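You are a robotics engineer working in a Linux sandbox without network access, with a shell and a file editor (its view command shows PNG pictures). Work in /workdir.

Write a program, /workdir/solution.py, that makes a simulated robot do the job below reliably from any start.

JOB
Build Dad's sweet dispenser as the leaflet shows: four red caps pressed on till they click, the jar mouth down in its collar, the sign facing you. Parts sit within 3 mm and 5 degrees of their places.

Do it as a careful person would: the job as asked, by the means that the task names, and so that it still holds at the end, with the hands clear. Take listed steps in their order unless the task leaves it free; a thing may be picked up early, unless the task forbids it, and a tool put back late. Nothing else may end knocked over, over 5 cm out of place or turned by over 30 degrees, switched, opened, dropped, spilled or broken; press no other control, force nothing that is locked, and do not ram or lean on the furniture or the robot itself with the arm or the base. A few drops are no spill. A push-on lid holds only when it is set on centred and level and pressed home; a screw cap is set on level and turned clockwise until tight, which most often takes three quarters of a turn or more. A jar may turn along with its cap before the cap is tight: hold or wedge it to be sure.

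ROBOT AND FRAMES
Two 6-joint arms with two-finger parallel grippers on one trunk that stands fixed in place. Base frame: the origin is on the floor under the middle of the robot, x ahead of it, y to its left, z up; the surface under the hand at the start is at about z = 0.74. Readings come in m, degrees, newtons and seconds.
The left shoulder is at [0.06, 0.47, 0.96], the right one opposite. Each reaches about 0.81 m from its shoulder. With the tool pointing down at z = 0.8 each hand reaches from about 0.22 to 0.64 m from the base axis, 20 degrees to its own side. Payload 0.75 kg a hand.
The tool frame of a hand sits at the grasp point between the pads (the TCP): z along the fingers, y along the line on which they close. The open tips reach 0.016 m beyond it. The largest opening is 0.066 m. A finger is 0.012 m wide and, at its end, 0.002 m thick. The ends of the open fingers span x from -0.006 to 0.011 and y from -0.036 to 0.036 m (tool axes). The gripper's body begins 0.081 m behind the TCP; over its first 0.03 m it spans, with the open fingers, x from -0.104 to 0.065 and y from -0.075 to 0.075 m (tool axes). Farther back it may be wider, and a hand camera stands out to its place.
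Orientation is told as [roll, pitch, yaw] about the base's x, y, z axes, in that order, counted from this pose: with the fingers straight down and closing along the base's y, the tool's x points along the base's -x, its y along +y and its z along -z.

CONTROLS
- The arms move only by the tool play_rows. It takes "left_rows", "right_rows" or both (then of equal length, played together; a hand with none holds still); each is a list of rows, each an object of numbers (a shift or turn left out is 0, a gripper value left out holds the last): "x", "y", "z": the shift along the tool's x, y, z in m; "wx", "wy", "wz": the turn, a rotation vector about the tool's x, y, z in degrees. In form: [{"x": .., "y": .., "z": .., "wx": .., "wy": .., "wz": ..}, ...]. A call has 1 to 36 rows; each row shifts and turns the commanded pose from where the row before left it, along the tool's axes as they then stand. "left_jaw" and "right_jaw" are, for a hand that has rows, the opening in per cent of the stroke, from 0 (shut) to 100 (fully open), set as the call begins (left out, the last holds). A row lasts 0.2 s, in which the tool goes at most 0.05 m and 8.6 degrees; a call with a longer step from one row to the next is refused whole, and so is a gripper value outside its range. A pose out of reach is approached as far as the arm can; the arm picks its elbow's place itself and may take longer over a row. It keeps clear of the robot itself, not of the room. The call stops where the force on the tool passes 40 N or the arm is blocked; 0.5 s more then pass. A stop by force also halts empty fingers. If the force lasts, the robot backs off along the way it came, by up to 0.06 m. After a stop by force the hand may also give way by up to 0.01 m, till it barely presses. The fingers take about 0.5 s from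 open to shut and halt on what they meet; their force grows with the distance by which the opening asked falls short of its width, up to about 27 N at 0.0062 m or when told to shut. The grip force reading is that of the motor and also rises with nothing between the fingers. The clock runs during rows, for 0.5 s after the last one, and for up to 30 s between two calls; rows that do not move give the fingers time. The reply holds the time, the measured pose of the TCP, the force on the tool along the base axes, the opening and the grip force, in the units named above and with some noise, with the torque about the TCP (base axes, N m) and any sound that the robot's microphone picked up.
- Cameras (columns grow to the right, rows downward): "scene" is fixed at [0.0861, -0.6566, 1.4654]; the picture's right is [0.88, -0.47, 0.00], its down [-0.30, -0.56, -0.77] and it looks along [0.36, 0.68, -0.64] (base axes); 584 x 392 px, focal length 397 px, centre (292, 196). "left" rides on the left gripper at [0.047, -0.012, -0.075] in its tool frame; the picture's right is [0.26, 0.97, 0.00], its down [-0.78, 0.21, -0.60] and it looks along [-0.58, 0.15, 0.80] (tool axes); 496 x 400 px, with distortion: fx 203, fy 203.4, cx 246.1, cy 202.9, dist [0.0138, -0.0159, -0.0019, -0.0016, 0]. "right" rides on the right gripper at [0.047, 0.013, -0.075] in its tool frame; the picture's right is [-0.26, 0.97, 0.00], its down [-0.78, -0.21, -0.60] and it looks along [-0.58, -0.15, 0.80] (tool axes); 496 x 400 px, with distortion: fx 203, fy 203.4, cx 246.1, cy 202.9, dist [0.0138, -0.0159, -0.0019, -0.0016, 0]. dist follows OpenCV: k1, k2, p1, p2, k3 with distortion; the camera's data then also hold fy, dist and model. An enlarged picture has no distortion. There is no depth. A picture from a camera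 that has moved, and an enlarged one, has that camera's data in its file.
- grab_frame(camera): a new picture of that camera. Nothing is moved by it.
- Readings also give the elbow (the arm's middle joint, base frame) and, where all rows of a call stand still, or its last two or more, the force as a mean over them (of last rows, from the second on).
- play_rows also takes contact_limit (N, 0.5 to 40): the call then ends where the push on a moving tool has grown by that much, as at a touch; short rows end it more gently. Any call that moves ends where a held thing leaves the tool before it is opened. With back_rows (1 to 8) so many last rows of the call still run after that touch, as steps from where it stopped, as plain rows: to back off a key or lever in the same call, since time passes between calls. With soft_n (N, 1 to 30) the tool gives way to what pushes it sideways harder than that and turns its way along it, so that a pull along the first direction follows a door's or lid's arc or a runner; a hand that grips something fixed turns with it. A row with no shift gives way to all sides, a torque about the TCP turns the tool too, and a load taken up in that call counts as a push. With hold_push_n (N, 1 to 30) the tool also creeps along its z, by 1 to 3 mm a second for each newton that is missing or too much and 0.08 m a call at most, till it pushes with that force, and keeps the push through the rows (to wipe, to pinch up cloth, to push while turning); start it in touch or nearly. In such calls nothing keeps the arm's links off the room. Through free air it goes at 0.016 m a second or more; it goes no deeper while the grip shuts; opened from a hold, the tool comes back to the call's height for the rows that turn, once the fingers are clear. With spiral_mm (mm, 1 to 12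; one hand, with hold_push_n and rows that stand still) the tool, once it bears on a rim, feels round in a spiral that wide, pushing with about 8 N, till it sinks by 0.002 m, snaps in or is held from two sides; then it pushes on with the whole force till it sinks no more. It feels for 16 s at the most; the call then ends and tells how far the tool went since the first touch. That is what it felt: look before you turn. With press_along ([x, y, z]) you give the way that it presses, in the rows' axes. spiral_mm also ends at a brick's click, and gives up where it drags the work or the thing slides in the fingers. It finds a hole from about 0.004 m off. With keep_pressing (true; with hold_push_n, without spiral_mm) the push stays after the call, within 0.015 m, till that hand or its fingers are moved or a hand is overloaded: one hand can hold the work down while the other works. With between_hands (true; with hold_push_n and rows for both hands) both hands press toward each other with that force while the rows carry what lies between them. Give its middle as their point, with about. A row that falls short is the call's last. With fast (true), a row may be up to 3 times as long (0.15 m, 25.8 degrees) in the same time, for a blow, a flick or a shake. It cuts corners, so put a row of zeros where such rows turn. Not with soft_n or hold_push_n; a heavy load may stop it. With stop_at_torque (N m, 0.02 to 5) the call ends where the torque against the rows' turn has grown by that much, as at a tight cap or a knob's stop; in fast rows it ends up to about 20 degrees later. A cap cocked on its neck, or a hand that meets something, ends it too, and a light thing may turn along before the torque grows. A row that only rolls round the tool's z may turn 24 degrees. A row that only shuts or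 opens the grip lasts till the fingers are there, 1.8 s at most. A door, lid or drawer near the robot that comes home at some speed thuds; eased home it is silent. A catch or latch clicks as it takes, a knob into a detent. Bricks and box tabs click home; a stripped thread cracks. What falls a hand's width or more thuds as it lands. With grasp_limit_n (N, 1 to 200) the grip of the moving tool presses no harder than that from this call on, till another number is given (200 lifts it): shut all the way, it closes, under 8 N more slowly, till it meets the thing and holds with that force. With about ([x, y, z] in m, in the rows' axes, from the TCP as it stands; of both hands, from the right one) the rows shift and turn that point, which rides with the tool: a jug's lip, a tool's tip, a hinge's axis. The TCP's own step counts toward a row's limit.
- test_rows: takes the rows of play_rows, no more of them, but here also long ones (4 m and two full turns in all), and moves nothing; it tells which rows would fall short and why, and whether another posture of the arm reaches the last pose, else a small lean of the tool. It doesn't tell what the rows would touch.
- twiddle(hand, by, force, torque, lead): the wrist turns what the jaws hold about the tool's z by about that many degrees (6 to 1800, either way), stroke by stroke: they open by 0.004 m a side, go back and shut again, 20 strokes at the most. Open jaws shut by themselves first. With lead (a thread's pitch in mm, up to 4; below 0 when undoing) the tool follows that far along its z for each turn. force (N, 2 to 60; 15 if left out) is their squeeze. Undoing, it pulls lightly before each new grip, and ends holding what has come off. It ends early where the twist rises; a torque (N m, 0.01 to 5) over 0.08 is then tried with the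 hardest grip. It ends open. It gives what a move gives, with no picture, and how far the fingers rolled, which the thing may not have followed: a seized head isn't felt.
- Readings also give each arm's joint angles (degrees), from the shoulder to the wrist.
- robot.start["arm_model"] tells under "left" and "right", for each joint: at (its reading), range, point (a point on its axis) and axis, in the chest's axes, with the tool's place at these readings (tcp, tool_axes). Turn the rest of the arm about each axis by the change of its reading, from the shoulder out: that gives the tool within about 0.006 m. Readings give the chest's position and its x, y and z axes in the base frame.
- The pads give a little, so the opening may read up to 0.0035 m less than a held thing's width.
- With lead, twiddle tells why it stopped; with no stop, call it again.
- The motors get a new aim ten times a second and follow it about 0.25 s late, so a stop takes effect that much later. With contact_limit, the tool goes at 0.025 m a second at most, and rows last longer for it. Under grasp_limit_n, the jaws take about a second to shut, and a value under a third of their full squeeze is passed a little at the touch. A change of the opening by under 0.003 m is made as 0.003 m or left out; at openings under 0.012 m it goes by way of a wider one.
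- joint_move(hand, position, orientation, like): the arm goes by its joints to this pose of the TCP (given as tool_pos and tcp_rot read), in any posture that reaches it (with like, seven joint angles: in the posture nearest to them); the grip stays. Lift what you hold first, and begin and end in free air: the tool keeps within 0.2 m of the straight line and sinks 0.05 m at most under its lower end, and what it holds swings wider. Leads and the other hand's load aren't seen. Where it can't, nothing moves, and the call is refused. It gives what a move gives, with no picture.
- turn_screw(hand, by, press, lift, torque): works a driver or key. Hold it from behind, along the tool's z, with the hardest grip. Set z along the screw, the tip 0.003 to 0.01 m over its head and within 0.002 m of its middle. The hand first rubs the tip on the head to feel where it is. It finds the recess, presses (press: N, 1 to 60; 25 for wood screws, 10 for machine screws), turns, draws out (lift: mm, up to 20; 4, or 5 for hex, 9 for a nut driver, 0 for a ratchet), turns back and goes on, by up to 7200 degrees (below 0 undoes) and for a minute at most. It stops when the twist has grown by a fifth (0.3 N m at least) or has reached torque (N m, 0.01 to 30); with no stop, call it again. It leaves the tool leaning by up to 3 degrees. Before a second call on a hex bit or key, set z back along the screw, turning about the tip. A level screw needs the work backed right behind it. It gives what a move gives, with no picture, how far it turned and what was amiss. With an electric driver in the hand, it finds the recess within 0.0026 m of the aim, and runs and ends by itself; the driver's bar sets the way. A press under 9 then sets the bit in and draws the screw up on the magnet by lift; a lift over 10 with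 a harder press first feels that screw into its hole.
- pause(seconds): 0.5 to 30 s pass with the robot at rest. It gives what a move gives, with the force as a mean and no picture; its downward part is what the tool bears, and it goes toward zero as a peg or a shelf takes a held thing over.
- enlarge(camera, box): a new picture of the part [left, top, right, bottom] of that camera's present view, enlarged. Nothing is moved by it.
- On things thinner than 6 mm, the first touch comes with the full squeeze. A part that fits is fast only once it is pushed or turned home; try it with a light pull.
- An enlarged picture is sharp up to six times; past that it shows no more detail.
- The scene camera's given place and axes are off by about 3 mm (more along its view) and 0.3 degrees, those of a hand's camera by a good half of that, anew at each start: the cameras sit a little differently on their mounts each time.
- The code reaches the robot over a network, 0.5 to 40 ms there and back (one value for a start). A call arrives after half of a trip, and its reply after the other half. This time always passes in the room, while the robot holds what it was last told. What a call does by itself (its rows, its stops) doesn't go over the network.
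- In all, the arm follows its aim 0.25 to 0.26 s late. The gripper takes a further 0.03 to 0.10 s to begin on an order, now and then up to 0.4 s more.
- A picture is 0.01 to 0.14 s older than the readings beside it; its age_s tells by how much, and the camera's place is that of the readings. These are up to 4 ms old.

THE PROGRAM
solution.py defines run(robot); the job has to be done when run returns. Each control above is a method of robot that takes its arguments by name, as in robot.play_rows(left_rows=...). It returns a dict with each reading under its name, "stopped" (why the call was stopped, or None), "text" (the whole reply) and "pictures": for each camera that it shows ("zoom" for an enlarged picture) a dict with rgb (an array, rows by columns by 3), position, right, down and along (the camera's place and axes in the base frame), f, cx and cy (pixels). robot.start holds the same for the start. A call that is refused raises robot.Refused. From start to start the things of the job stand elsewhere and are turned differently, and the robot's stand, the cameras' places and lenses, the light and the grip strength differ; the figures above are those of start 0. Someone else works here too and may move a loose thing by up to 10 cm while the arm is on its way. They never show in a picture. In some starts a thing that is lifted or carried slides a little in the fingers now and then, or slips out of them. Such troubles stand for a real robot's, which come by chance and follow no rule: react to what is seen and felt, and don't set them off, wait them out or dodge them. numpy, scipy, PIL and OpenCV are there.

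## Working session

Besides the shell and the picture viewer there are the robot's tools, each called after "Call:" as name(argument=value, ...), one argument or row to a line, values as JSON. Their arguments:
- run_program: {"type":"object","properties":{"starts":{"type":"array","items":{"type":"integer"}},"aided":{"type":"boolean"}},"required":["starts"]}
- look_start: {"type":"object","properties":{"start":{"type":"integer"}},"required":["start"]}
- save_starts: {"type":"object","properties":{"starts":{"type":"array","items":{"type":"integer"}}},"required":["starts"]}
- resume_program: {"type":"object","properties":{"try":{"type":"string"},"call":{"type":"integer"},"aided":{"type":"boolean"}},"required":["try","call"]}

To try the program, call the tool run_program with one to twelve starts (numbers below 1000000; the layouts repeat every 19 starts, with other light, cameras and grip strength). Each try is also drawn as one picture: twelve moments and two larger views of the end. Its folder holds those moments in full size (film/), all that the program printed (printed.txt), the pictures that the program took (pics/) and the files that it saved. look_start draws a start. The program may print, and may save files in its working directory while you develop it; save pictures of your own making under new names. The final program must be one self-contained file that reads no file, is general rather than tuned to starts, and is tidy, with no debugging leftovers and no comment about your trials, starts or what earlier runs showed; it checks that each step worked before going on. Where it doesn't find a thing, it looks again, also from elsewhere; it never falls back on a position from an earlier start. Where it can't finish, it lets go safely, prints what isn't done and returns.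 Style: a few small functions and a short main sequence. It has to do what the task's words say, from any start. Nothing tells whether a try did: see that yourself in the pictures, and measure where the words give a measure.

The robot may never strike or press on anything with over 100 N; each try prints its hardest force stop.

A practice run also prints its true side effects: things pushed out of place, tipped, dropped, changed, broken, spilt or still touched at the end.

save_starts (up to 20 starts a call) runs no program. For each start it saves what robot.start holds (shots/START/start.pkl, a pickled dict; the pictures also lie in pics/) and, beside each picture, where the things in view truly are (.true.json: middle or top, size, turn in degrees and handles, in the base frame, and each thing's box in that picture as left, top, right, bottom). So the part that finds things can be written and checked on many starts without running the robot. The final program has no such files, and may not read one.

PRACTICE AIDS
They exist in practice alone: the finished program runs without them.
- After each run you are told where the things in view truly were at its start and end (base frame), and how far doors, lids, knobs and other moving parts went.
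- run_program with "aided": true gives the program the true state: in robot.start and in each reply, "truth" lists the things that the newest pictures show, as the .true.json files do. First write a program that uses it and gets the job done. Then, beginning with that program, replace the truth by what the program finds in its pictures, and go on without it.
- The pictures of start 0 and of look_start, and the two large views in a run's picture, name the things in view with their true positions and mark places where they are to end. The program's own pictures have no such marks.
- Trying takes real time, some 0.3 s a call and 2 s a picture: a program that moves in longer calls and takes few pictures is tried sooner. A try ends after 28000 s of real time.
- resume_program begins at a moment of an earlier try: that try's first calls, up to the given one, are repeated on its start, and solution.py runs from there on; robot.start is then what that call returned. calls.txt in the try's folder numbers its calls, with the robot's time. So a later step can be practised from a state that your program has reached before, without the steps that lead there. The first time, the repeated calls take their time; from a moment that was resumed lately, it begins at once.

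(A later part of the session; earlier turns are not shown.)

View /tmp/m.png

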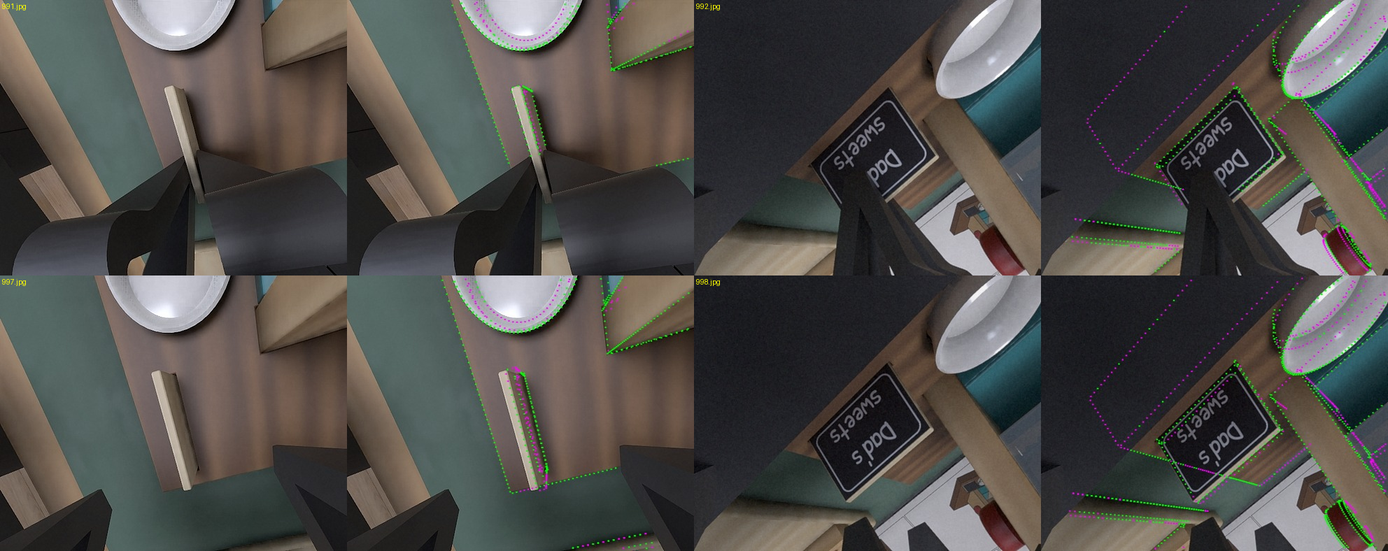

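```bash
cd /workdir; cmp solution.py solution_066.py && echo same; ls dev | head -100; cat resx.sh
```

```text
same
__pycache__
a147.py
a147b.py
a147c.py
a147d.py
aslant.py
camdata.py
camfit.py
camfit2.py
cap138.py
core.py
dbg.py
dry.py
dry2.py
drysol.py
ed.py
errfit.py
exp.json
exp.py
expbase.py
expcap.py
expdrop.py
expjar.py
expjar2.py
explift.py
expsign.py
exptopple.py
expwedge.py
findtest.py
fitdims.py
fitdish.py
fitfinger.py
fitpar.py
full.py
fulljar.py
geo.py
harness.py
heldtest.py
ikfit.py
ikfit2.py
jar59.py
jarpar.py
jartest.py
kin.py
lean.py
lean2.py
lifttest.py
lint.py
lv.py
models0.py
movedtest.py
offline.py
plantest.py
plot.py
rect.py
rect2.py
revfit.py
revviews.py
rewatch.py
signlean.py
signlean2.py
splay.py
splay2.py
st.py
sysid.py
t.py
tries.py
truthy.py
util.py
zoom.py
#!/bin/bash
# resx.sh EXP RUNDIR TAG
S=${2##*start}; sed "s#^RESUME=None#RESUME=(\"/workdir/runs/$2/state_$3.pkl\",$S)#" dev/$1.py > solution.py; grep "== state $3 " runs/$2/log.txt
```

Call:
save_starts(
  starts=[183],
)

```text
shots/183: start.pkl, pics/000_scene.true.json, pics/000_right.true.json, pics/000_left.true.json
```

```bash
cd /workdir; cat src/p7_job.py
```

```text
# ------------------------------------------------------------------------------------ handling

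ASKEW = (3, 3, 3, 0.5, 0.5, 0.5)
SETTLED = (1.5, 1.5, 2, 2, 2, 2)
LEANING = (0.4, 0.4, 0.1, 0.2, 2, 0.3)
HOME = 2.5


def note(*words):
    pass


def draw_back(arm, distance):
    arm.slide(backed(arm.pose, distance), 25)


def reach_in(arm, tool, away):
    """Go down the tool's axis to a pose, correcting on the way; draws back if something is in the way."""
    for distance, allowed in ((max(away / 2, 16), 12), (7, 11), (0, 9), (0, 7), (0, 4.5)):
        if norm(six(inv(backed(tool, distance)) @ arm.pose)[:3]) > (1.3 if allowed > 5 else 3):
            arm.slide(backed(tool, distance), free=False)
            if (arm.pose - arm.bound_for)[2, 3] > allowed:
                draw_back(arm, away - distance + 10)
                raise Stuck("something is in the way of the %s hand" % arm.name)
            arm.learn()


def grasp(bench, arm, thing, grip, gap):
    """Look at a thing from close by, and close the fingers on it."""
    planned, tool = thing.pose, thing.pose @ grip.tool
    away = stand_off(thing, planned, tool)
    park(bench, arm.other)
    if arm.gap < FULL_GAP - 3:
        arm.jaw(FULL_GAP)
    go_to(bench, arm, backed(tool, away))
    if not look_again(bench, arm, thing):
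        raise Stuck("the %s is not where it was" % thing.name, thing)
    if norm(thing.corners - apply(planned, thing.shape.corners)).max() > 9:
        raise Stuck("the %s does not stand as planned" % thing.name)
    if gap < FULL_GAP:
        arm.jaw(gap)
    reach_in(arm, thing.pose @ grip.tool, away)
    note("grasp", thing.name, six(inv(thing.pose @ grip.tool) @ arm.pose))
    arm.jaw(0)
    note(" gap", arm.gap, grip.width, (arm.pose - arm.bound_for)[:3, 3])
    if not grip.width - PAD_GIVE < arm.gap < grip.width + 3:
        arm.jaw(gap)
        draw_back(arm, away)
        raise Stuck("the fingers missed the %s" % thing.name)


def lifted_share(bench, arm, start):
    """Look what share of the hand's lift the held part has gone along from where it stood, and allow for that."""
    part, holds, results = arm.load, (start @ inv(arm.load.local), arm.hold.pose), []
    view = arm.picture(np.vstack([part.corners, apply(start, part.shape.corners)]), 1.25)
    for share in np.linspace(1, 0, 8):
        arm.hold.put(between(*holds, share), arm)
        if results and (results[0][0] > 0.75 or part.corners[:, 2].max() < apply(arm.pose, TIP)[2]):
            break
        results.append((fit([view], [part], in_hand(arm), bench.known()) - 0.15 * (share < 1), share))
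    score, share = max(results)
    note(" lifted", part.name, np.array([r[0] for r in results]) * 10, share)
    share = share if score > 0.45 else 1
    arm.hold.put(between(*holds, share), arm)
    return share


def pick(bench, arm, part, grip):
    """Take a part and lift it out of where it stands; if it stays behind, let go of it again."""
    part.grips_tried.append(grip.tool)
    grasp(bench, arm, part, grip, min(FULL_GAP, grip.width + 16))
    start, parent = part.pose, part.parent
    along_pads = six(pose(-PAD) @ inv(arm.pose) @ part.pose @ grip.tool @ pose(PAD)) * [1, 0, 1, 0, 1, 0]
    arm.hold.local, part.local, part.parent = pose(PAD) @ from_six(along_pads), pose(-PAD) @ inv(grip.tool), arm.hold
    arm.load, arm.grip, arm.sounds, arm.goal = part, grip, [], arm.told_joints
    arm.slide(raised(arm.pose, 35), 8)
    if lifted_share(bench, arm, start) < 0.2:
        release(bench, arm, start, parent)
        raise Stuck("the %s has not come up with the hand" % part.name)
    arm.sag = np.clip(arm.overlap - ROOMY, 0, 14)


def hidden_by(covers, eye, points, grow=-0.1):
    """Which of the points lie behind one of these (shape, pose) as seen from the eye."""
    return np.any([shape.hides(apply(inv(P), eye), apply(inv(P), points), grow) for shape, P in covers], axis=0)


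def depth_cue(part, T, eye, sight, covers, hand):
    """How many mm of a part's outline at T show from the eye in such a way that they tell its depth along a line of sight."""
    ids = part.shape.outline(apply(inv(T), eye))
    points = apply(T, part.shape.points[ids])
    normals = np.cross(part.shape.along[ids] @ T[:3, :3].T, points - eye)
    shown = ~(hidden_by(covers, eye, points) | hidden_by(hand, eye, points, 2.5))
    return shown @ (part.shape.length[ids] * (normals @ unit(sight) / (norm(normals) + 1e-9)) ** 2)


def post_watcher(bench, arm, seat):
    """Bring the other hand to a new place from which it sees the held part go into a seat, across the pads if it can."""
    part, watcher, tool = arm.load, arm.other, seat.handover @ inv(arm.carried)
    points = apply(raised(seat.pose, seat.depth + 4), part.shape.points[part.shape.points[:, 2].argsort()[::3]])
    foot, weights = points[:len(points) // 4].mean(0), np.linspace(1, 0.2, len(points))
    ways = (tool, backed(tool, 90), raised(tool, seat.depth - seat.glide + HOVER), arm.pose)
    busy = bench.standing() + [shape for T in ways for shape in arm.body(arm.solve(T), FULL_GAP)]
    covers = [(t.shape, t.pose) for t in bench.known() if not t.kind.clear and t is not part]
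    hand_over, hand_down = [arm.body(arm.solve(T), arm.gap) for T in (ways[2], raised(tool, 2))]
    options, own_sight = [], foot - (tool @ arm.eye)[:3, 3]
    for distance, lean, sideways in itertools.product((240, 300, 380), (25, 40, 55), span(45, 15)):
        T = lookout(watcher, foot, distance, lean, sideways, 0)
        if watcher.room(T) > 5:
            eye = (T @ watcher.eye)[:3, 3]
            hidden = np.average(hidden_by(covers + hand_over, eye, points), weights=weights)
            cue = depth_cue(part, raised(seat.handover, 2), eye, own_sight, covers, hand_down) * (240 / distance) ** 2
            crossing = (np.sin(np.radians(angle(foot - eye, own_sight))) + abs(unit(foot - eye) @ tool[:3, 1])) / 2
            stale = watcher.watching and angle(foot - eye, foot - (watcher.pose @ watcher.eye)[:3, 3]) < 30
            options.append((hidden + 2 * max(0, 1 - cue / 15) - crossing + distance / 1000 + stale, T))
    for _, T in sorted(options, key=lambda option: option[0]):
        if clearance(watcher.body(watcher.solve(T), watcher.gap), busy) >= 30:
            travel(bench, watcher, T)
            watcher.watching = True
            return


def look_at_seat(bench, arm, part, seat):
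    """Pictures of a part and its seat from this hand and from its watcher, aligned with what bears the seat."""
    around = apply(seat.pose, part.shape.corners + 15 * np.sign(part.shape.corners) * [1, 1, 0])
    own, *others = [hand.picture(np.vstack([part.corners, around]), 1.25) for hand in (arm, arm.other) if hand is arm or hand.watching]
    seen = align(bench, own, seat.parent, seat.parent, AT_REST)
    others = [view for view in others if align(bench, view, seat.parent, view, ASKEW)]
    if not seen and not others:
        raise Stuck("the %s is not where it was" % seat.parent.name, seat.parent)
    return [own] + others


def in_hand(arm):
    """How freely a held part may have moved: along the pads rather than across them, and a sheet most of all."""
    return {arm.hold: (3, 0.5, 3, 0.15, 3, 0.15) if arm.load.kind in SHEETS else (3, 1, 3, 1, 3, 1)}


def slipped_poses(arm, views, hold, slide, reach):
    """The likeliest poses of the held part if it has slid about so far down from a hold, and turned between the pads."""
    part, shifts = arm.load, grid(13, 1.3)[:, [0, 2, 1]] @ arm.pose[:3, :3].T
    turns = [arm.pose @ hold @ pose(turn=Y * turn) @ part.local @ pose(-Z * slide) for turn in span(reach, 3)]
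    return [T for view in views for T in rank_poses(view, part, turns, shifts, spread_for(view, part.middle, 1.3), 3)]


def find_in_hand(bench, arm, views):
    """Fit the held part; while that is poor, search along the line of sight and ever wider between the pads.

    False if it is not seen.
    """
    part, before, slides = arm.load, arm.hold.local, np.arange(0, max(arm.overlap - 6, 1), 20)

    def fit_from(T, doubt):
        arm.hold.put(T @ inv(part.local), arm)
        return fit(views, [part], in_hand(arm), bench.known()) - doubt, arm.hold.local

    results = [fit_from(part.pose, 0)]
    if results[0][0] < 0.8:
        starts = [pose(depth * unit(part.middle - views[0].pose[:3, 3])) @ part.pose for depth in (-6, -3, 3, 6)]
        results += [fit_from(T, 0.08) for T in slipped_poses(arm, views, before, 0, 24) + starts]
    if max(score for score, _ in results) < 0.68:
        results += [fit_from(T, 0.16) for slide in slides for T in slipped_poses(arm, views, before, slide, 72)]
    score, arm.hold.local = max([(0.35, before)] + results, key=lambda result: result[0])
    note("  in hand", np.array([r[0] for r in results]) * 10, six(inv(before) @ arm.hold.local))
    return score > 0.35


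def look_at_load(bench, arm):
    find_in_hand(bench, arm, [arm.picture(np.vstack([arm.load.corners, arm.load.corners - Z * arm.sag]), 1.4)])


def rise(part, seat):
    """How far the highest corner of a part is over its place in a seat."""
    return (part.corners - apply(seat.pose, part.shape.corners))[:, 2].max()


def watch(bench, arm, seat):
    """Refine the poses of the held part and of its seat from pictures; gives the part's rise."""
    part = arm.load
    before = arm.hold.local  # note
    views = look_at_seat(bench, arm, part, seat)
    if not find_in_hand(bench, arm, views):
        raise Stuck("the %s is not seen in the hand" % part.name)
    hosts = [t for t in bench.riding(seat.parent) if t.kind is seat.host]
    loose = {**in_hand(arm), seat.parent: NEARLY, **{view: NEARLY[:5] + (0.3,) for view in views[1:]}}
    fit(views, [part] + hosts, loose, bench.known())
    note(" watch", len(views), agreement([Edges(v, part, bench.known()) for v in views]) * 10, six(inv(before) @ arm.hold.local), "at", six(inv(seat.pose) @ part.pose), "rise", rise(part, seat))
    return rise(part, seat)


def leans(bench, views):
    """By how many mm the top of each side board stands too far out: the likeliest answer from these views, and its close rivals."""
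    things, results = [t for t in bench.riding(bench.base) if not t.kind.clear], []
    boards = [t for t in things if t.kind is BOARD]
    upright, askew = {node: node.local for node in boards + views}, dict.fromkeys(views, ASKEW)
    for angles in ((0, 0), (1.2, 1.2), (2.5, 0), (0, 2.5), (2.5, 2.5)):
        for board, lean in zip(boards, angles):
            board.local = board.local @ pose(turn=-Y * lean)
        fit(views, things, askew, bench.known(), WIDE[2:])
        score = fit(views, things, {**askew, **dict.fromkeys(boards, LEANING)}, bench.known(), WIDE[3:])
        results.append((score - sum(angles) / 200, {t: abs(apply(t.local, Z * 112)[0]) - abs(t.seat[0, 3]) for t in boards}))
        for node, local in upright.items():
            node.local = local
    note(" splay", *[np.r_[10 * score, list(tops.values())] for score, tops in results])
    results.sort(key=lambda result: -result[0])
    return [tops for score, tops in results if score > results[0][0] - 0.03]


def splay(bench, arm, part, seat):
    """Look by how much the tops of the boards are too far apart for a sheet; an edge beside its groove adds to that."""
    if part.kind not in SHEETS or seat.host is not BOARD:
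        return 0.0
    views = look_at_seat(bench, arm, part, seat)
    answers = leans(bench, views)
    if arm.load and len({sum(tops.values()) > WEDGED for tops in answers}) > 1:
        post_watcher(bench, arm, seat)
        answers = leans(bench, views + look_at_seat(bench, arm, part, seat)[1:])
    return sum(answers[0].values())


def look_round(bench, sides):
    """Pictures of the dispenser from each hand, turned sideways by each of these angles, and aligned with it."""
    views, corners = [], np.vstack([t.corners for t in bench.riding(bench.base)])
    for arm, sideways in itertools.product(bench.arms, sides):
        park(bench, arm.other)
        if go_and_see(bench, arm, bench.base.middle + 70 * Z, 300, 35, sideways * arm.side):
            view = arm.picture(corners)
            views += [view] if align(bench, view, bench.base, view, ASKEW) else []
    return views


def stand_upright(bench, board):
    """Pinch a peg of a leaning board, and bring it to where it belongs."""
    grips = all_grips(board, [((0, 20 * side, 124), X, 6) for side in BOTH])
    move = best_move(bench.arms, None, Station(bench, board, [board.pose], 0, 22), grips)
    if move.arm is None:
        raise Stuck("the %s leans, and its pegs are out of reach" % board.name)
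    arm, grip = move.arm, move.grip
    park(bench, arm.other)
    go_to(bench, arm, backed(board.pose @ grip.tool, 50))
    if not align(bench, arm.picture(np.vstack([bench.base.corners, board.corners])), bench.base, bench.base, AT_REST):
        raise Stuck("the base is not where it was", bench.base)
    tool = board.pose @ grip.tool
    arm.jaw(28)
    reach_in(arm, tool, 50)
    arm.jaw(0)
    for _ in range(6):
        miss = (apply(tool, PAD) - apply(arm.pose, PAD))[:2]
        note("  peg", miss, arm.gap)
        if abs(miss @ tool[:2, 1]) > 0.4:
            arm.creep(apply(arm.pose, PAD), np.r_[0.7 * miss, np.zeros(4)], sweeps(arm, 0), False)
    arm.jaw(28)
    draw_back(arm, 50)
    arm.jaw(FULL_GAP)


def square_up(bench):
    """Stand the side boards upright if they lean apart; gives the splay that is left."""
    for tries_left in (3, 2, 1, 0):
        tops = leans(bench, look_round(bench, (35,)))[0]
        if sum(tops.values()) < 0.7 * WEDGED or not tries_left:
            return sum(tops.values())
        stand_upright(bench, max(tops, key=tops.get))


def is_free(bench, arm, tool):
    """Whether the arm reaches a tool pose and meets nothing there."""
    return arm.room(tool) > 0 and clearance(arm.body(arm.solve(tool), arm.gap), bench.standing()) > 0


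def lower(bench, arm, target, height, free=True):
    """Bring the held part to a height over a pose, unless it has turned in the fingers so far that the hand cannot follow."""
    tool = raised(target, height) @ inv(arm.carried)
    if angle(tool[:3, 2], arm.pose[:3, 2]) > 12 and not is_free(bench, arm, raised(tool, -8)):
        raise Stuck("the %s has turned in the fingers" % arm.load.name)
    arm.slide(tool, 8, free)
    note("  lower %.1f" % height, six(inv(target) @ arm.load.pose))


def sweeps(arm, wide):
    """A pattern of shifts, one a row: fast along the line on which the fingers close, and slowly across it."""
    rows = int(6 * np.ceil(1.4 * wide)) or 2
    k, closing = np.arange(1, rows + 1), unit(arm.pose[:2, 1])
    return wide * (np.outer(np.sin(k * np.pi / 3), closing) + np.outer(0.7 * np.sin(2 * np.pi * k / rows), closing[::-1] * [-1, 1]))


def let_down(arm, target, rim, end, widest=3.0):
    """Let the held part down to a height over a pose, keeping it in line, and most slowly at the rim of its seat.

    Where it stalls it is pressed lightly and swept about, ever wider, till it sinks or that is given up.
    """
    part, aimed, slack = arm.load, np.inf, 11.0
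    for _ in range(40):
        miss = np.r_[(target - part.pose)[:3, 3], six(target @ inv(part.pose))[3:]]
        height, inside = -miss[2], -miss[2] < rim - 3
        taken_up = np.clip(height - aimed, 0, slack) if height > rim + 1.5 else 0
        aimed, slack = min(aimed + taken_up, height), slack - taken_up
        pressed = height - aimed
        note("  creep %.1f" % aimed, six(inv(target) @ part.pose))
        if height < end or arm.clicked or pressed > (10 if inside and height > HOME else 4):
            return
        drop = np.clip(max((aimed - rim - 1) / 2, min(rim - height - 1, (aimed - end) / 2, 6 - pressed)), 0.8, 5)
        wide = min((pressed + 0.5) / (1 + inside), widest) if pressed > 0.7 and height > HOME else 0
        step = np.r_[0.7 * miss[:2], -drop, np.clip(0.5 * miss[3:5], -0.3, 0.3), 0.7 * miss[5]]
        arm.creep(apply(part.pose, Z * part.shape.corners[:, 2].min()), step, sweeps(arm, wide), inside and height > 8)
        aimed -= drop


def press_till_click(arm, point, most):
    """Push a point of the tool straight down, harder and harder, till a cap clicks or the tool slips past it."""
    aim = start = arm.pose
    try:
        for force in range(4, most, 3):
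            if arm.clicked or (start - arm.pose)[2, 3] > 8:
                break
            arm.press(aim, apply(arm.pose, point), -force * Z)
            aim = pose(0.5 * (start - arm.pose)[:3, 3] * [1, 1, 0]) @ aim
            note("  press", force, (arm.pose - start)[:3, 3], arm.reply[arm.name + "_contact_force"])
    except Stuck as trouble:
        print(trouble)
    arm.relax()


def press_home(bench, arm, seat):
    """Press the held cap on, lightly at first; False if it stays silent and a look from a new place shows it off its peg."""
    for most in (8, 17):
        press_till_click(arm, arm.carried[:3, 3], most)
        if arm.clicked or not arm.holds:
            break
        post_watcher(bench, arm, seat)
        watch(bench, arm, seat)
        off = six(inv(seat.pose) @ arm.load.pose)
        if norm(off[:3]) > 4 or norm(off[3:5]) > 12:
            return False
    return True


def tamp(bench, arm, cap, seat):
    """Press a cap home with the shut fingertips, where it was too tight for the grip on its sides."""
    for _ in range(3):
        inspect(bench, arm, cap, seat)
        tip = TIP + X * np.clip(-25 * arm.pose[2, 0], -4, 4)
        tool = pose(apply(cap.pose, 16 * Z) - apply(arm.pose, tip)) @ arm.pose
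        arm.jaw(0)
        for height in (16, 9, 5, 3):
            arm.slide(raised(tool, height), 8)
        arm.slide(raised(tool, -1), 8, False)
        press_till_click(arm, tip, 36)
        arm.slide(raised(arm.pose, 25))
        arm.jaw(FULL_GAP)
        if arm.clicked:
            return
    if not arm.sounds:
        cap.put(cap.pose)
        raise Stuck("the %s does not click" % cap.name)


def lowest(bench, arm, seat):
    """The least height over a seat to which the hand can bring its part without meeting anything."""
    for height in np.arange(1, 9 if arm.load.kind is DISH else 4) + seat.glide:
        if is_free(bench, arm, raised(seat.pose, height) @ inv(arm.carried)):
            return height


def insert(bench, arm, seat):
    """Line the held part up over a seat and let it in; a cap is pressed on.

    Where it stays on the rim it is lifted and tried again, a little further to the side to which it has tipped.
    The sinking arm drifts ahead, so the jar, which has much play, is aimed a millimetre short within its collar.
    """
    part, rim, aside = arm.load, seat.depth, np.zeros(3)

    def wedged():
        return splay(bench, arm, part, seat) > WEDGED

    travel(bench, arm, way_out(bench, arm, raised(seat.pose, rim + HOVER) @ inv(arm.carried)))
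    for attempt in range(6):
        if attempt % 2 == 0:
            post_watcher(bench, arm, seat)
            watch(bench, arm, seat)
        lower(bench, arm, seat.pose, rim + 12, attempt == 0)
        watch(bench, arm, seat)
        end = lowest(bench, arm, seat)
        note("  lowest", end)
        if end is None or attempt and wedged():
            break
        let_down(arm, pose(aside) @ seat.pose, rim, max(rim - 3.5, end), 2.5 + attempt / 2)
        if arm.clicked or watch(bench, arm, seat) < max(rim - 1, end + 3) and not wedged():
            let_down(arm, pose(-X * (part.kind is JAR)) @ seat.pose, rim, end)
            down = arm.clicked or watch(bench, arm, seat) < end + 3 + 0.3 * seat.glide
            if down and not wedged() and (part.kind is not CAP or press_home(bench, arm, seat)):
                return
        if angle(part.pose[:3, 2], Z) > 2.5:
            aside = 0.7 * aside + 0.8 * unit(part.pose[:3, 2] * [1, 1, 0])
        arm.relax()
        arm.slide(raised(arm.pose, max(rim + 3 - rise(part, seat), 4)), 8, False)
    lower(bench, arm, seat.pose, rim + HOVER, False)
    raise Stuck("the %s does not go in" % part.name)


def set_down(bench, arm, target):
    """Put the held part down on a free spot and let go."""
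    part = arm.load
    travel(bench, arm, way_out(bench, arm, raised(target, HOVER) @ inv(arm.carried)))
    look_at_load(bench, arm)
    for height in (HOVER, 12):
        lower(bench, arm, target, height)
    let_down(arm, target, 0, -4, 0)
    release(bench, arm, bench.upright(part))


def release(bench, arm, T, parent=None):
    """Let go of the part, which comes to rest at T, opening as wide as there is room for, and draw back."""
    part, gaps = arm.load, np.minimum(arm.grip.width + np.array([23, 17, 12, 7.5]), FULL_GAP)
    arm.relax()
    arm.jaw(next((gap for gap in gaps if clearance(fingers(raised(arm.pose, 4), gap), bench.standing()) > 2.5), gaps[-1]))
    part.put(T, parent)
    arm.load, arm.goal = None, arm.told_joints
    draw_back(arm, stand_off(part, T, arm.pose))
    arm.jaw(FULL_GAP)


def free_boards(bench, arm, part, seat):
    """Where a sheet has left the boards leaning apart, stand them upright and come back; it is wedged if they do not stay so."""
    if splay(bench, arm, part, seat) > WEDGED:
        lookout_pose = arm.pose
        if square_up(bench) > WEDGED:
            raise Stuck("the %s forces the side boards apart" % part.name)
        park(bench, arm.other)
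        go_to(bench, arm, lookout_pose)


def inspect(bench, arm, part, seat):
    """Look whether a part that was let go of sits right down in its seat; if not, it counts as loose again."""
    part.put(seat.pose)
    free_boards(bench, arm, part, seat)
    views, results = look_at_seat(bench, arm, part, seat), []
    may_lean = part.kind is SIGN and seat.parent is bench.base
    for height in np.arange(0, seat.depth + 6, 3.0):
        for lean in (0, -2.5, 2.5, -5, 5) if may_lean and height == 0 else (0,):
            part.put(raised(seat.pose, height) @ pose(turn=X * lean))
            results.append((fit(views, [part], {part: SETTLED}, bench.known()) - 0.08 * (height > 0), part.pose))
        if height == 0 and max(score for score, _ in results) > 0.8:
            break
    score, T = max(results, key=lambda result: result[0])
    off = six(inv(seat.pose) @ T)
    note("inspect", part.name, np.array([r[0] for r in results]) * 10, off)
    part.put(T)
    if score < 0.5 - 0.15 * part.kind.clear:
        raise Stuck("the %s is not in its place" % part.name, part)
    if norm(off[:3]) > 3 or norm(off[3:5]) > 5 or abs(off[5]) > 4:
        raise Stuck("the %s does not sit right" % part.name)
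    note("  top", apply(inv(seat.pose) @ T, 2 * part.shape.middle)[1])
    if may_lean and abs(apply(inv(seat.pose) @ T, 2 * part.shape.middle)[1]) > 2.4:
        raise Stuck("the %s leans in its slot" % part.name)
    part.put(seat.pose, seat.parent)


def move_part(bench, part, regrip):
    """Take a part to its seat, or to a spot from which another grip takes it there, or else make room for that.

    Before a part that spans both side boards is fetched anew, they are squared up.
    """
    bench.level_base()
    move = plan_move(bench, part, regrip) or plan_aslant(bench, part) or plan_room(bench, part)
    part, arm, seat = move.part, move.arm, move.seat
    note("plan", part.name, move.arm.name, bool(seat and seat.parent is bench.base), "%.1f" % move.cost, six(move.grip.tool))
    if arm.load is None:
        if part.grips_tried and part.kind in (PANE, PANEL, PLATE) and norm(part.middle - apply(move.target, part.shape.middle)) > 60:
            square_up(bench)
        pick(bench, arm, part, move.grip)
    park(bench, arm.other)
    if seat is None:
        return set_down(bench, arm, move.target)
    try:
        insert(bench, arm, seat)
    except Stuck:
        if arm.holds or norm((part.pose - seat.pose)[:2, 3]) > 8:
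            raise
        print("The %s has slipped out over its place." % part.name)
    release(bench, arm, seat.pose, seat.parent)
    if not arm.clicked:
        (tamp if part.kind is CAP else inspect)(bench, arm, part, seat)


def install(bench, part):
    """Move a part till it is in its seat; one that is still in a hand from a failed try is gripped anew.

    A base that has been moved while it is still bare is brought back first.
    """
    if part.local is None:
        search(bench, part)
    if bench.loose() == bench.parts:
        bring_base(bench)
    for moves in range(5):
        if part in bench.loose():
            move_part(bench, part, moves == 0)
    if part in bench.loose():
        raise Stuck("the %s does not get to its place" % part.name)


def review(bench):
    """Look the dispenser over from both sides; the parts that do not show in their places count as lost."""
    views = look_round(bench, (0, 35))
    for part in bench.parts:
        edges = [Edges(view, part, bench.known()) for view in views]
        scores = [agreement([e]) for e in edges if e.shown > 0.3]
        note("review", part.name, np.array(scores) * 10, np.array([e.shown for e in edges]) * 10)
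        if len(scores) > 1 and max(scores) < 0.35:
            part.local, part.parent = None, None


# ------------------------------------------------------------------------------------ the base


def plan_drag(bench, target):
    """The move that takes the base as far as may be towards a pose. Only the land between the mortises turns it."""
    base = bench.base
    for share in (1, 0.7, 0.4, 0.2):
        end, best = between(base.pose, target, share), Move(np.inf)
        grips = [g for g in all_grips(base) if g.width > 20 or abs(yaw_of(inv(base.pose) @ end)) < 4]
        for arm in (a for a in bench.arms if a.load is None):
            smooth = [g for g in grips if all(strain(arm, [between(base.pose, end, s) @ g.tool for s in (a, a + 0.34)]) < np.inf
                                              for a in (0, 0.33, 0.66))]
            for grip in smooth:
                grip.rank = 0 if grip.width > 20 else 10
            move = best_move([arm], Station(bench, base, [base.pose], 0, 12), Station(bench, base, [end], 0, 12), smooth, best.cost)
            best = move if move.arm else best
        if best.arm:
            return best
    raise Stuck("the base is out of reach")


def drag(bench, move):
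    """Grip the base and slide it to a pose in short steps; the command runs ahead by as much as the arm trails."""
    arm, base, gap, turns = move.arm, bench.base, move.grip.width + 12, move.grip.width > 20
    grasp(bench, arm, base, move.grip, gap)
    start, command = base.pose, arm.pose
    count = int(max(norm((move.target - start)[:2, 3]) / 20, abs(yaw_of(inv(start) @ move.target)) / 12)) + 1
    for k in range(1, count + 6):
        before, way = arm.pose, between(start, move.target, min(k / count, 1))
        miss, turn = (way - base.pose)[:3, 3] * [1, 1, 0], turns * yaw_of(inv(base.pose) @ way)
        if k > count and norm(miss) < 5 and abs(turn) < 2.5:
            break
        about = base.pose[:3, 3] + (command - arm.pose)[:3, 3]
        command = pose(about + 0.8 * miss, Z * 0.8 * turn) @ pose(-about) @ command
        if norm((command - arm.pose)[:3, 3]) > 100 or arm.room(command) < -6:
            break
        arm.slide(command, 8, False)
        guess = arm.pose @ inv(before) @ base.pose
        base.put(flat(*guess[:2, 3], base.pose[2, 3], yaw_of(guess)))
        seen = k % 2 or look_again(bench, arm, base, 21)
        note(" drag", seen, six(base.pose), miss, turn, (arm.pose - command)[:3, 3], arm.gap)
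        if not seen:
            break
    arm.relax()
    arm.jaw(gap)
    arm.goal = arm.told_joints
    draw_back(arm, 60)
    arm.jaw(FULL_GAP)
    if not look_again(bench, arm, base, 21):
        raise Stuck("the base is not where it was", base)


def bring_base(bench):
    """Slide the base to the front of the mat, where both hands reach it, with its front to the robot."""
    for _ in range(8):
        goal, middle = base_goal(bench)
        (x, y), turn = bench.base.pose[:2, 3], wrap(yaw_of(goal) - yaw_of(bench.base.pose))
        if norm(goal[:2, 3] - (x, y)) < 14 and abs(turn) < 5:
            return
        if abs(turn) > 20:
            centred = abs(y - middle) < 8 and x < goal[0, 3] + 40
            goal = flat(goal[0, 3] + 10, middle, goal[2, 3], yaw_of(bench.base.pose) + centred * np.clip(turn, -100, 100))
        move = plan_drag(bench, goal)
        note("plan drag", move.arm.name, move.cost, move.grip.width, six(move.grip.tool), six(move.target))
        drag(bench, move)
    raise Stuck("the base does not get to its place")
```

```bash
cd /workdir; cat dev/expwedge.py; cat dev/harness.py; cat src/p8_main.py; ls runs/059_start166/*.pkl; grep "== state" runs/059_start166/log.txt
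```

```text
import sys; sys.path.insert(0,'/workdir/dev')
from harness import *
RESUME=None
def run(robot):
    R=Rec(robot); keep={n:getattr(core,n) for n in ('let_down','splay','plan_move','insert','span')}
    try:
        b=load_state(R,*RESUME); install_hooks(R,b); st=dict(left=0,stage=0,blind=0)
        def off(target,tilt,dx,yaw):
            B=b.base.pose[:3,:3]; edge=target[:3,3]+B@(29.5*X)
            return pose(B@(dx*X))@pose(edge,B@(Z*yaw))@pose(-edge)@pose(target[:3,3],B@(Y*tilt))@pose(-target[:3,3])@target
        def let_down(arm,target,rim,end,widest=3.0):
            if rim<50 or not st['left']: return keep['let_down'](arm,target,rim,end,widest)
            if end>50:
                log('INJECT'); lower(arm,off(target,7,0,0),70,False); keep['let_down'](arm,off(target,7,0,0),63.6,60.8,2.5)
                for T,h in ((off(target,7,6,0),60.5),(off(target,7,6,-4.5),60.5),(off(target,0,6,-4.5),56),(off(target,0,2,-4.5),53)): lower(arm,T,h,False)
            else:
                keep['let_down'](arm,off(target,0,0,-4.5),rim,end,0.0); st['left']-=1; st['blind']=st['left']==0
        def splay(*a):
            s=keep['splay'](*a)
            if st['blind']: st['blind']=0; log('BLIND'); return 0
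            return s
        core.let_down,core.splay=let_down,splay
        for p in b.parts[4:6]:
            st['left']=2; persist(b,install,p); save_state(p.name.replace(' ','_'))
        def insert(bench,arm,seat):
            core.insert=keep['insert']; raise Stuck('injected')
        def plan_move(bench,part,*a,**k):
            if any(x.load is part for x in b.arms) and not st['stage']:
                st['stage']=1; core.span=lambda r,s:np.array([20.,-20.,30.,-30.]) if r==90 else keep['span'](r,s); return None
            return keep['plan_move'](bench,part,*a,**k)
        core.insert,core.plan_move=insert,plan_move
        persist(b,install,b.parts[6]); free_hands(b); log('DONE')
    except Exception: log(traceback.format_exc()); print(traceback.format_exc()[-120:])
    for n,f in keep.items(): setattr(core,n,f)
    CUR['flush']()
import pickle,time,os,sys,traceback
import numpy as np, cv2
import core
from core import *
np.set_printoptions(precision=1,suppress=True,linewidth=200)
class Rec:
    def __init__(s,robot):
        s.robot=robot; s.start=robot.start; s.Refused=robot.Refused; s.n=0; s.truth={}; s.note(robot.start); s.log=[]
    def note(s,r):
        tr=r.get('truth')
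        if tr: s.truth=tr['things'] if isinstance(tr,dict) else tr
    def __getattr__(s,n):
        if n.startswith('__'): raise AttributeError(n)
        def f(**k):
            r=getattr(s.robot,n)(**k); s.n+=1; s.note(r); return r
        return f
_log=None
def log(*a):
    global _log
    if _log is None or _log.name!=os.path.abspath('log.txt'): _log=open(os.path.abspath('log.txt'),'a')
    print(*a,file=_log,flush=True)
def overlay(view,things,others=None,scale=1):
    im=cv2.resize(np.clip(255*(view.rgb/255.)**.8,0,255).astype('u1'),None,fx=scale,fy=scale,interpolation=cv2.INTER_CUBIC)
    for t in things:
        e=Edges(view,t,others or things)
        if len(e.ids)<5: continue
        e.measure(1.2)
        for p,a in zip(e.pixels,e.support): cv2.circle(im,tuple(np.round((p+0.5)*scale*16-8).astype(int)),9,(0,255,0) if a>0.5 else (255,0,255),-1,cv2.LINE_AA,4)
    return im
# ---- logging of notes, views, checkpoints
VIEWS=[]; CUR={}
def install_hooks(R,b,keep=True):
    os.makedirs('v',exist_ok=True); CUR.update(R=R,b=b,view=None)
    def flush():
        while VIEWS:
            v=VIEWS.pop(); ts=[]
            for t in b.known():
                n=Thing(t.name,t.kind); n.put(CUR['poses'].get(t.name,t.pose)); ts.append(n)
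            cv2.imwrite('v/%03d.jpg'%v.n,np.hstack([np.clip(255*(v.rgb/255.)**.8,0,255).astype('u1'),overlay(v,ts)])[...,::-1],[1,92])
            if keep: pickle.dump(dict(tag=str(v.n),arm=v.hand,rgb=v.rgb,f=v.f,centre=v.centre,pose=v.pose,fingers=[T for _,T in v.fingers],other=[T for _,T in v.other_arm],truth=v.truth,tool=v.tool,gap=v.gap,prior=v.prior,post={t.name:t.pose for t in ts},load=v.load),open('v/%03d.pkl'%v.n,'wb'))
    CUR['flush']=flush; CUR['poses']={}
    if not hasattr(Arm,'_pic'): Arm._pic,Arm._play=Arm.picture,Arm.play
    def pic(a,*x,**k):
        v=Arm._pic(a,*x,**k); v.n,v.hand,v.truth,v.tool,v.gap=R.n,a.name,R.truth,a.pose,a.gap; v.prior={t.name:t.pose for t in b.known()}; v.load=a.load and a.load.name; VIEWS.append(v); return v
    def play(a,*x,**k):
        flush(); p0=a.pose
        try: Arm._play(a,*x,**k)
        finally:
            g=a.bound_for; print('#%d %s rows %d want'%(R.n,a.name[0],len(x[0])),(g-p0)[:3,3],'miss',(a.pose-g)[:3,3],'dq',a.told_joints-a.goal,'lag',a.command-a.told_joints,'h',''.join('-0+'[int(h)+1] for h in a.heading),'droop',a.droop,'slack',a.slack[:3],'gap %.1f'%a.gap,'F',np.array(a.reply[a.name+'_contact_force']),k or '',file=open('moves.txt','a'))
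        extra=[l for l in a.reply['text'].split('\n') if not l.startswith(('time','left','right','chest','stops so far'))]
        if any(extra): log('#%d TEXT'%R.n,*extra)
    Arm.picture,Arm.play=pic,play
    core.note=lambda *a:log('#%d'%R.n,*[np.round(x,1) if isinstance(x,(float,np.floating)) else x for x in a])
def save_state(tag):
    R,b=CUR['R'],CUR['b']; CUR['flush'](); nodes=[b.base]+b.trays+b.parts+b.arms+[a.hold for a in b.arms]
    st=dict(n=R.n,nodes=[(n.local,nodes.index(n.parent) if n.parent else None) for n in nodes],arms=[(a.errors,(a.command,a.droop,a.goal,a.heading,a.slack),a.mount,{k:v for k,v in a.lens.items()},nodes.index(a.load) if a.load else None,a.told,a.gap) for a in b.arms])
    pickle.dump(st,open('state_%s.pkl'%tag,'wb')); log('== state',tag,'call',R.n,'time',b.arms[0].reply['time'],b.arms[1].reply['time'],'cpu %.0f'%time.process_time())
def load_state(R,fn,start):
    st=pickle.load(open(fn,'rb')); R.n=st['n']; real=R.start; R.start=pickle.load(open(f'/workdir/shots/{start%19}/start.pkl','rb')); b=Bench(R); R.start=real
    nodes=[b.base]+b.trays+b.parts+b.arms+[a.hold for a in b.arms]
    for n,(l,p) in zip(nodes,st['nodes']): n.local,n.parent=l,None if p is None else nodes[p]
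    for a,(e,aim,m,lens,ld,told,gap) in zip(b.arms,st['arms']):
        a.errors,(a.command,a.droop,a.goal,a.heading,a.slack),a.mount,a.lens,a.load,a.gap=e,(*aim,SLACK)[:5],m,lens,None if ld is None else nodes[ld],gap; a.set_told(told)
        if 'left_tool_pos' in real: a.read(real)
    for p in b.parts:
        if p.parent is None and p.local is not None:
            for s in b.slots(p):
                if norm(six(inv(s.pose)@p.pose))<9: p.put(s.pose,s.parent); break
    return b


# ------------------------------------------------------------------------------------ the job


def free_hands(bench):
    """Take both hands up and away; gives the parts that have fallen from them."""
    fallen = []
    for arm in sorted(bench.arms, key=lambda a: a.pose[2, 3]):
        part = arm.load
        if part and arm.clicked:
            release(bench, arm, bench.seats(part)[0].pose, bench.base)
        elif part and not arm.holds:
            part.put(bench.upright(part))
            arm.load = None
            fallen.append(part)
        elif part and part.kind not in SHEETS:
            look_at_load(bench, arm)
        arm.relax()
        if arm.load is None and arm.gap < FULL_GAP - 3:
            arm.jaw(arm.gap + 10)
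        arm.slide(way_out(bench, arm, arm.pose), 8)
        park(bench, arm)
        if arm.load is None:
            arm.jaw(FULL_GAP)
    return fallen


def persist(bench, step, *parts):
    """Do a step; after a mishap, look where things are now and try again."""
    trouble = None
    for attempt in range(7):
        try:
            if trouble:
                lost = free_hands(bench) + [thing for thing in [trouble.thing] if thing]
                if attempt == 3 and step is not calibrate:
                    survey(bench)
                for thing in lost:
                    search(bench, thing)
            return step(bench, *parts)
        except Stuck as stuck:
            note("STUCK", stuck)
            print("Mishap:", stuck)
            trouble = stuck
    raise trouble


def let_go(bench):
    """Put back whatever a hand still holds, and clear both hands away."""
    for _ in range(4):
        try:
            free_hands(bench)
            for part in [arm.load for arm in bench.arms if arm.load]:
                move_part(bench, part, True)
            free_hands(bench)
            return
        except Stuck as stuck:
            print("Mishap:", stuck)


def run(robot):
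    bench = Bench(robot)
    try:
        for step in (calibrate, survey, bring_base):
            persist(bench, step)
        for _ in range(3):
            for part in bench.parts:
                persist(bench, install, part)
            persist(bench, review)
            if not bench.loose():
                break
    except Stuck as trouble:
        print("Stopped:", trouble)
    let_go(bench)
    print("Not in place: " + ", ".join(part.name for part in bench.loose()) if bench.loose() else "The dispenser is built.")
runs/059_start166/state_acrylic_pane.pkl
runs/059_start166/state_back_panel.pkl
runs/059_start166/state_base.pkl
runs/059_start166/state_cap_1.pkl
runs/059_start166/state_cap_2.pkl
runs/059_start166/state_cap_3.pkl
runs/059_start166/state_cap_4.pkl
runs/059_start166/state_chute.pkl
runs/059_start166/state_dish.pkl
runs/059_start166/state_drum.pkl
runs/059_start166/state_jar.pkl
runs/059_start166/state_left_side_board.pkl
runs/059_start166/state_review.pkl
runs/059_start166/state_right_side_board.pkl
runs/059_start166/state_sign.pkl
runs/059_start166/state_survey.pkl
runs/059_start166/state_top_plate.pkl
== state survey call 53 time 106.8 144.4 cpu 33
== state base call 123 time 106.8 256.2 cpu 40
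== state chute call 165 time 322.4 289.0 cpu 42
== state right_side_board call 210 time 405.8 362.0 cpu 45
== state left_side_board call 257 time 489.6 435.3 cpu 48
== state drum call 314 time 622.4 527.5 cpu 52
== state acrylic_pane call 370 time 657.8 746.9 cpu 58
== state back_panel call 446 time 789.6 900.7 cpu 66
== state top_plate call 493 time 939.3 1002.1 cpu 71
== state cap_1 call 540 time 1034.6 1093.6 cpu 74
== state cap_2 call 619 time 1244.2 1230.7 cpu 96
== state cap_3 call 666 time 1280.6 1325.0 cpu 100
== state cap_4 call 711 time 1356.6 1396.8 cpu 103
== state jar call 920 time 1654.4 1743.6 cpu 131
== state dish call 958 time 1811.8 1783.5 cpu 137
== state sign call 998 time 1848.5 1884.5 cpu 141
== state review call 1008 time 1901.5 1909.0 cpu 143
```

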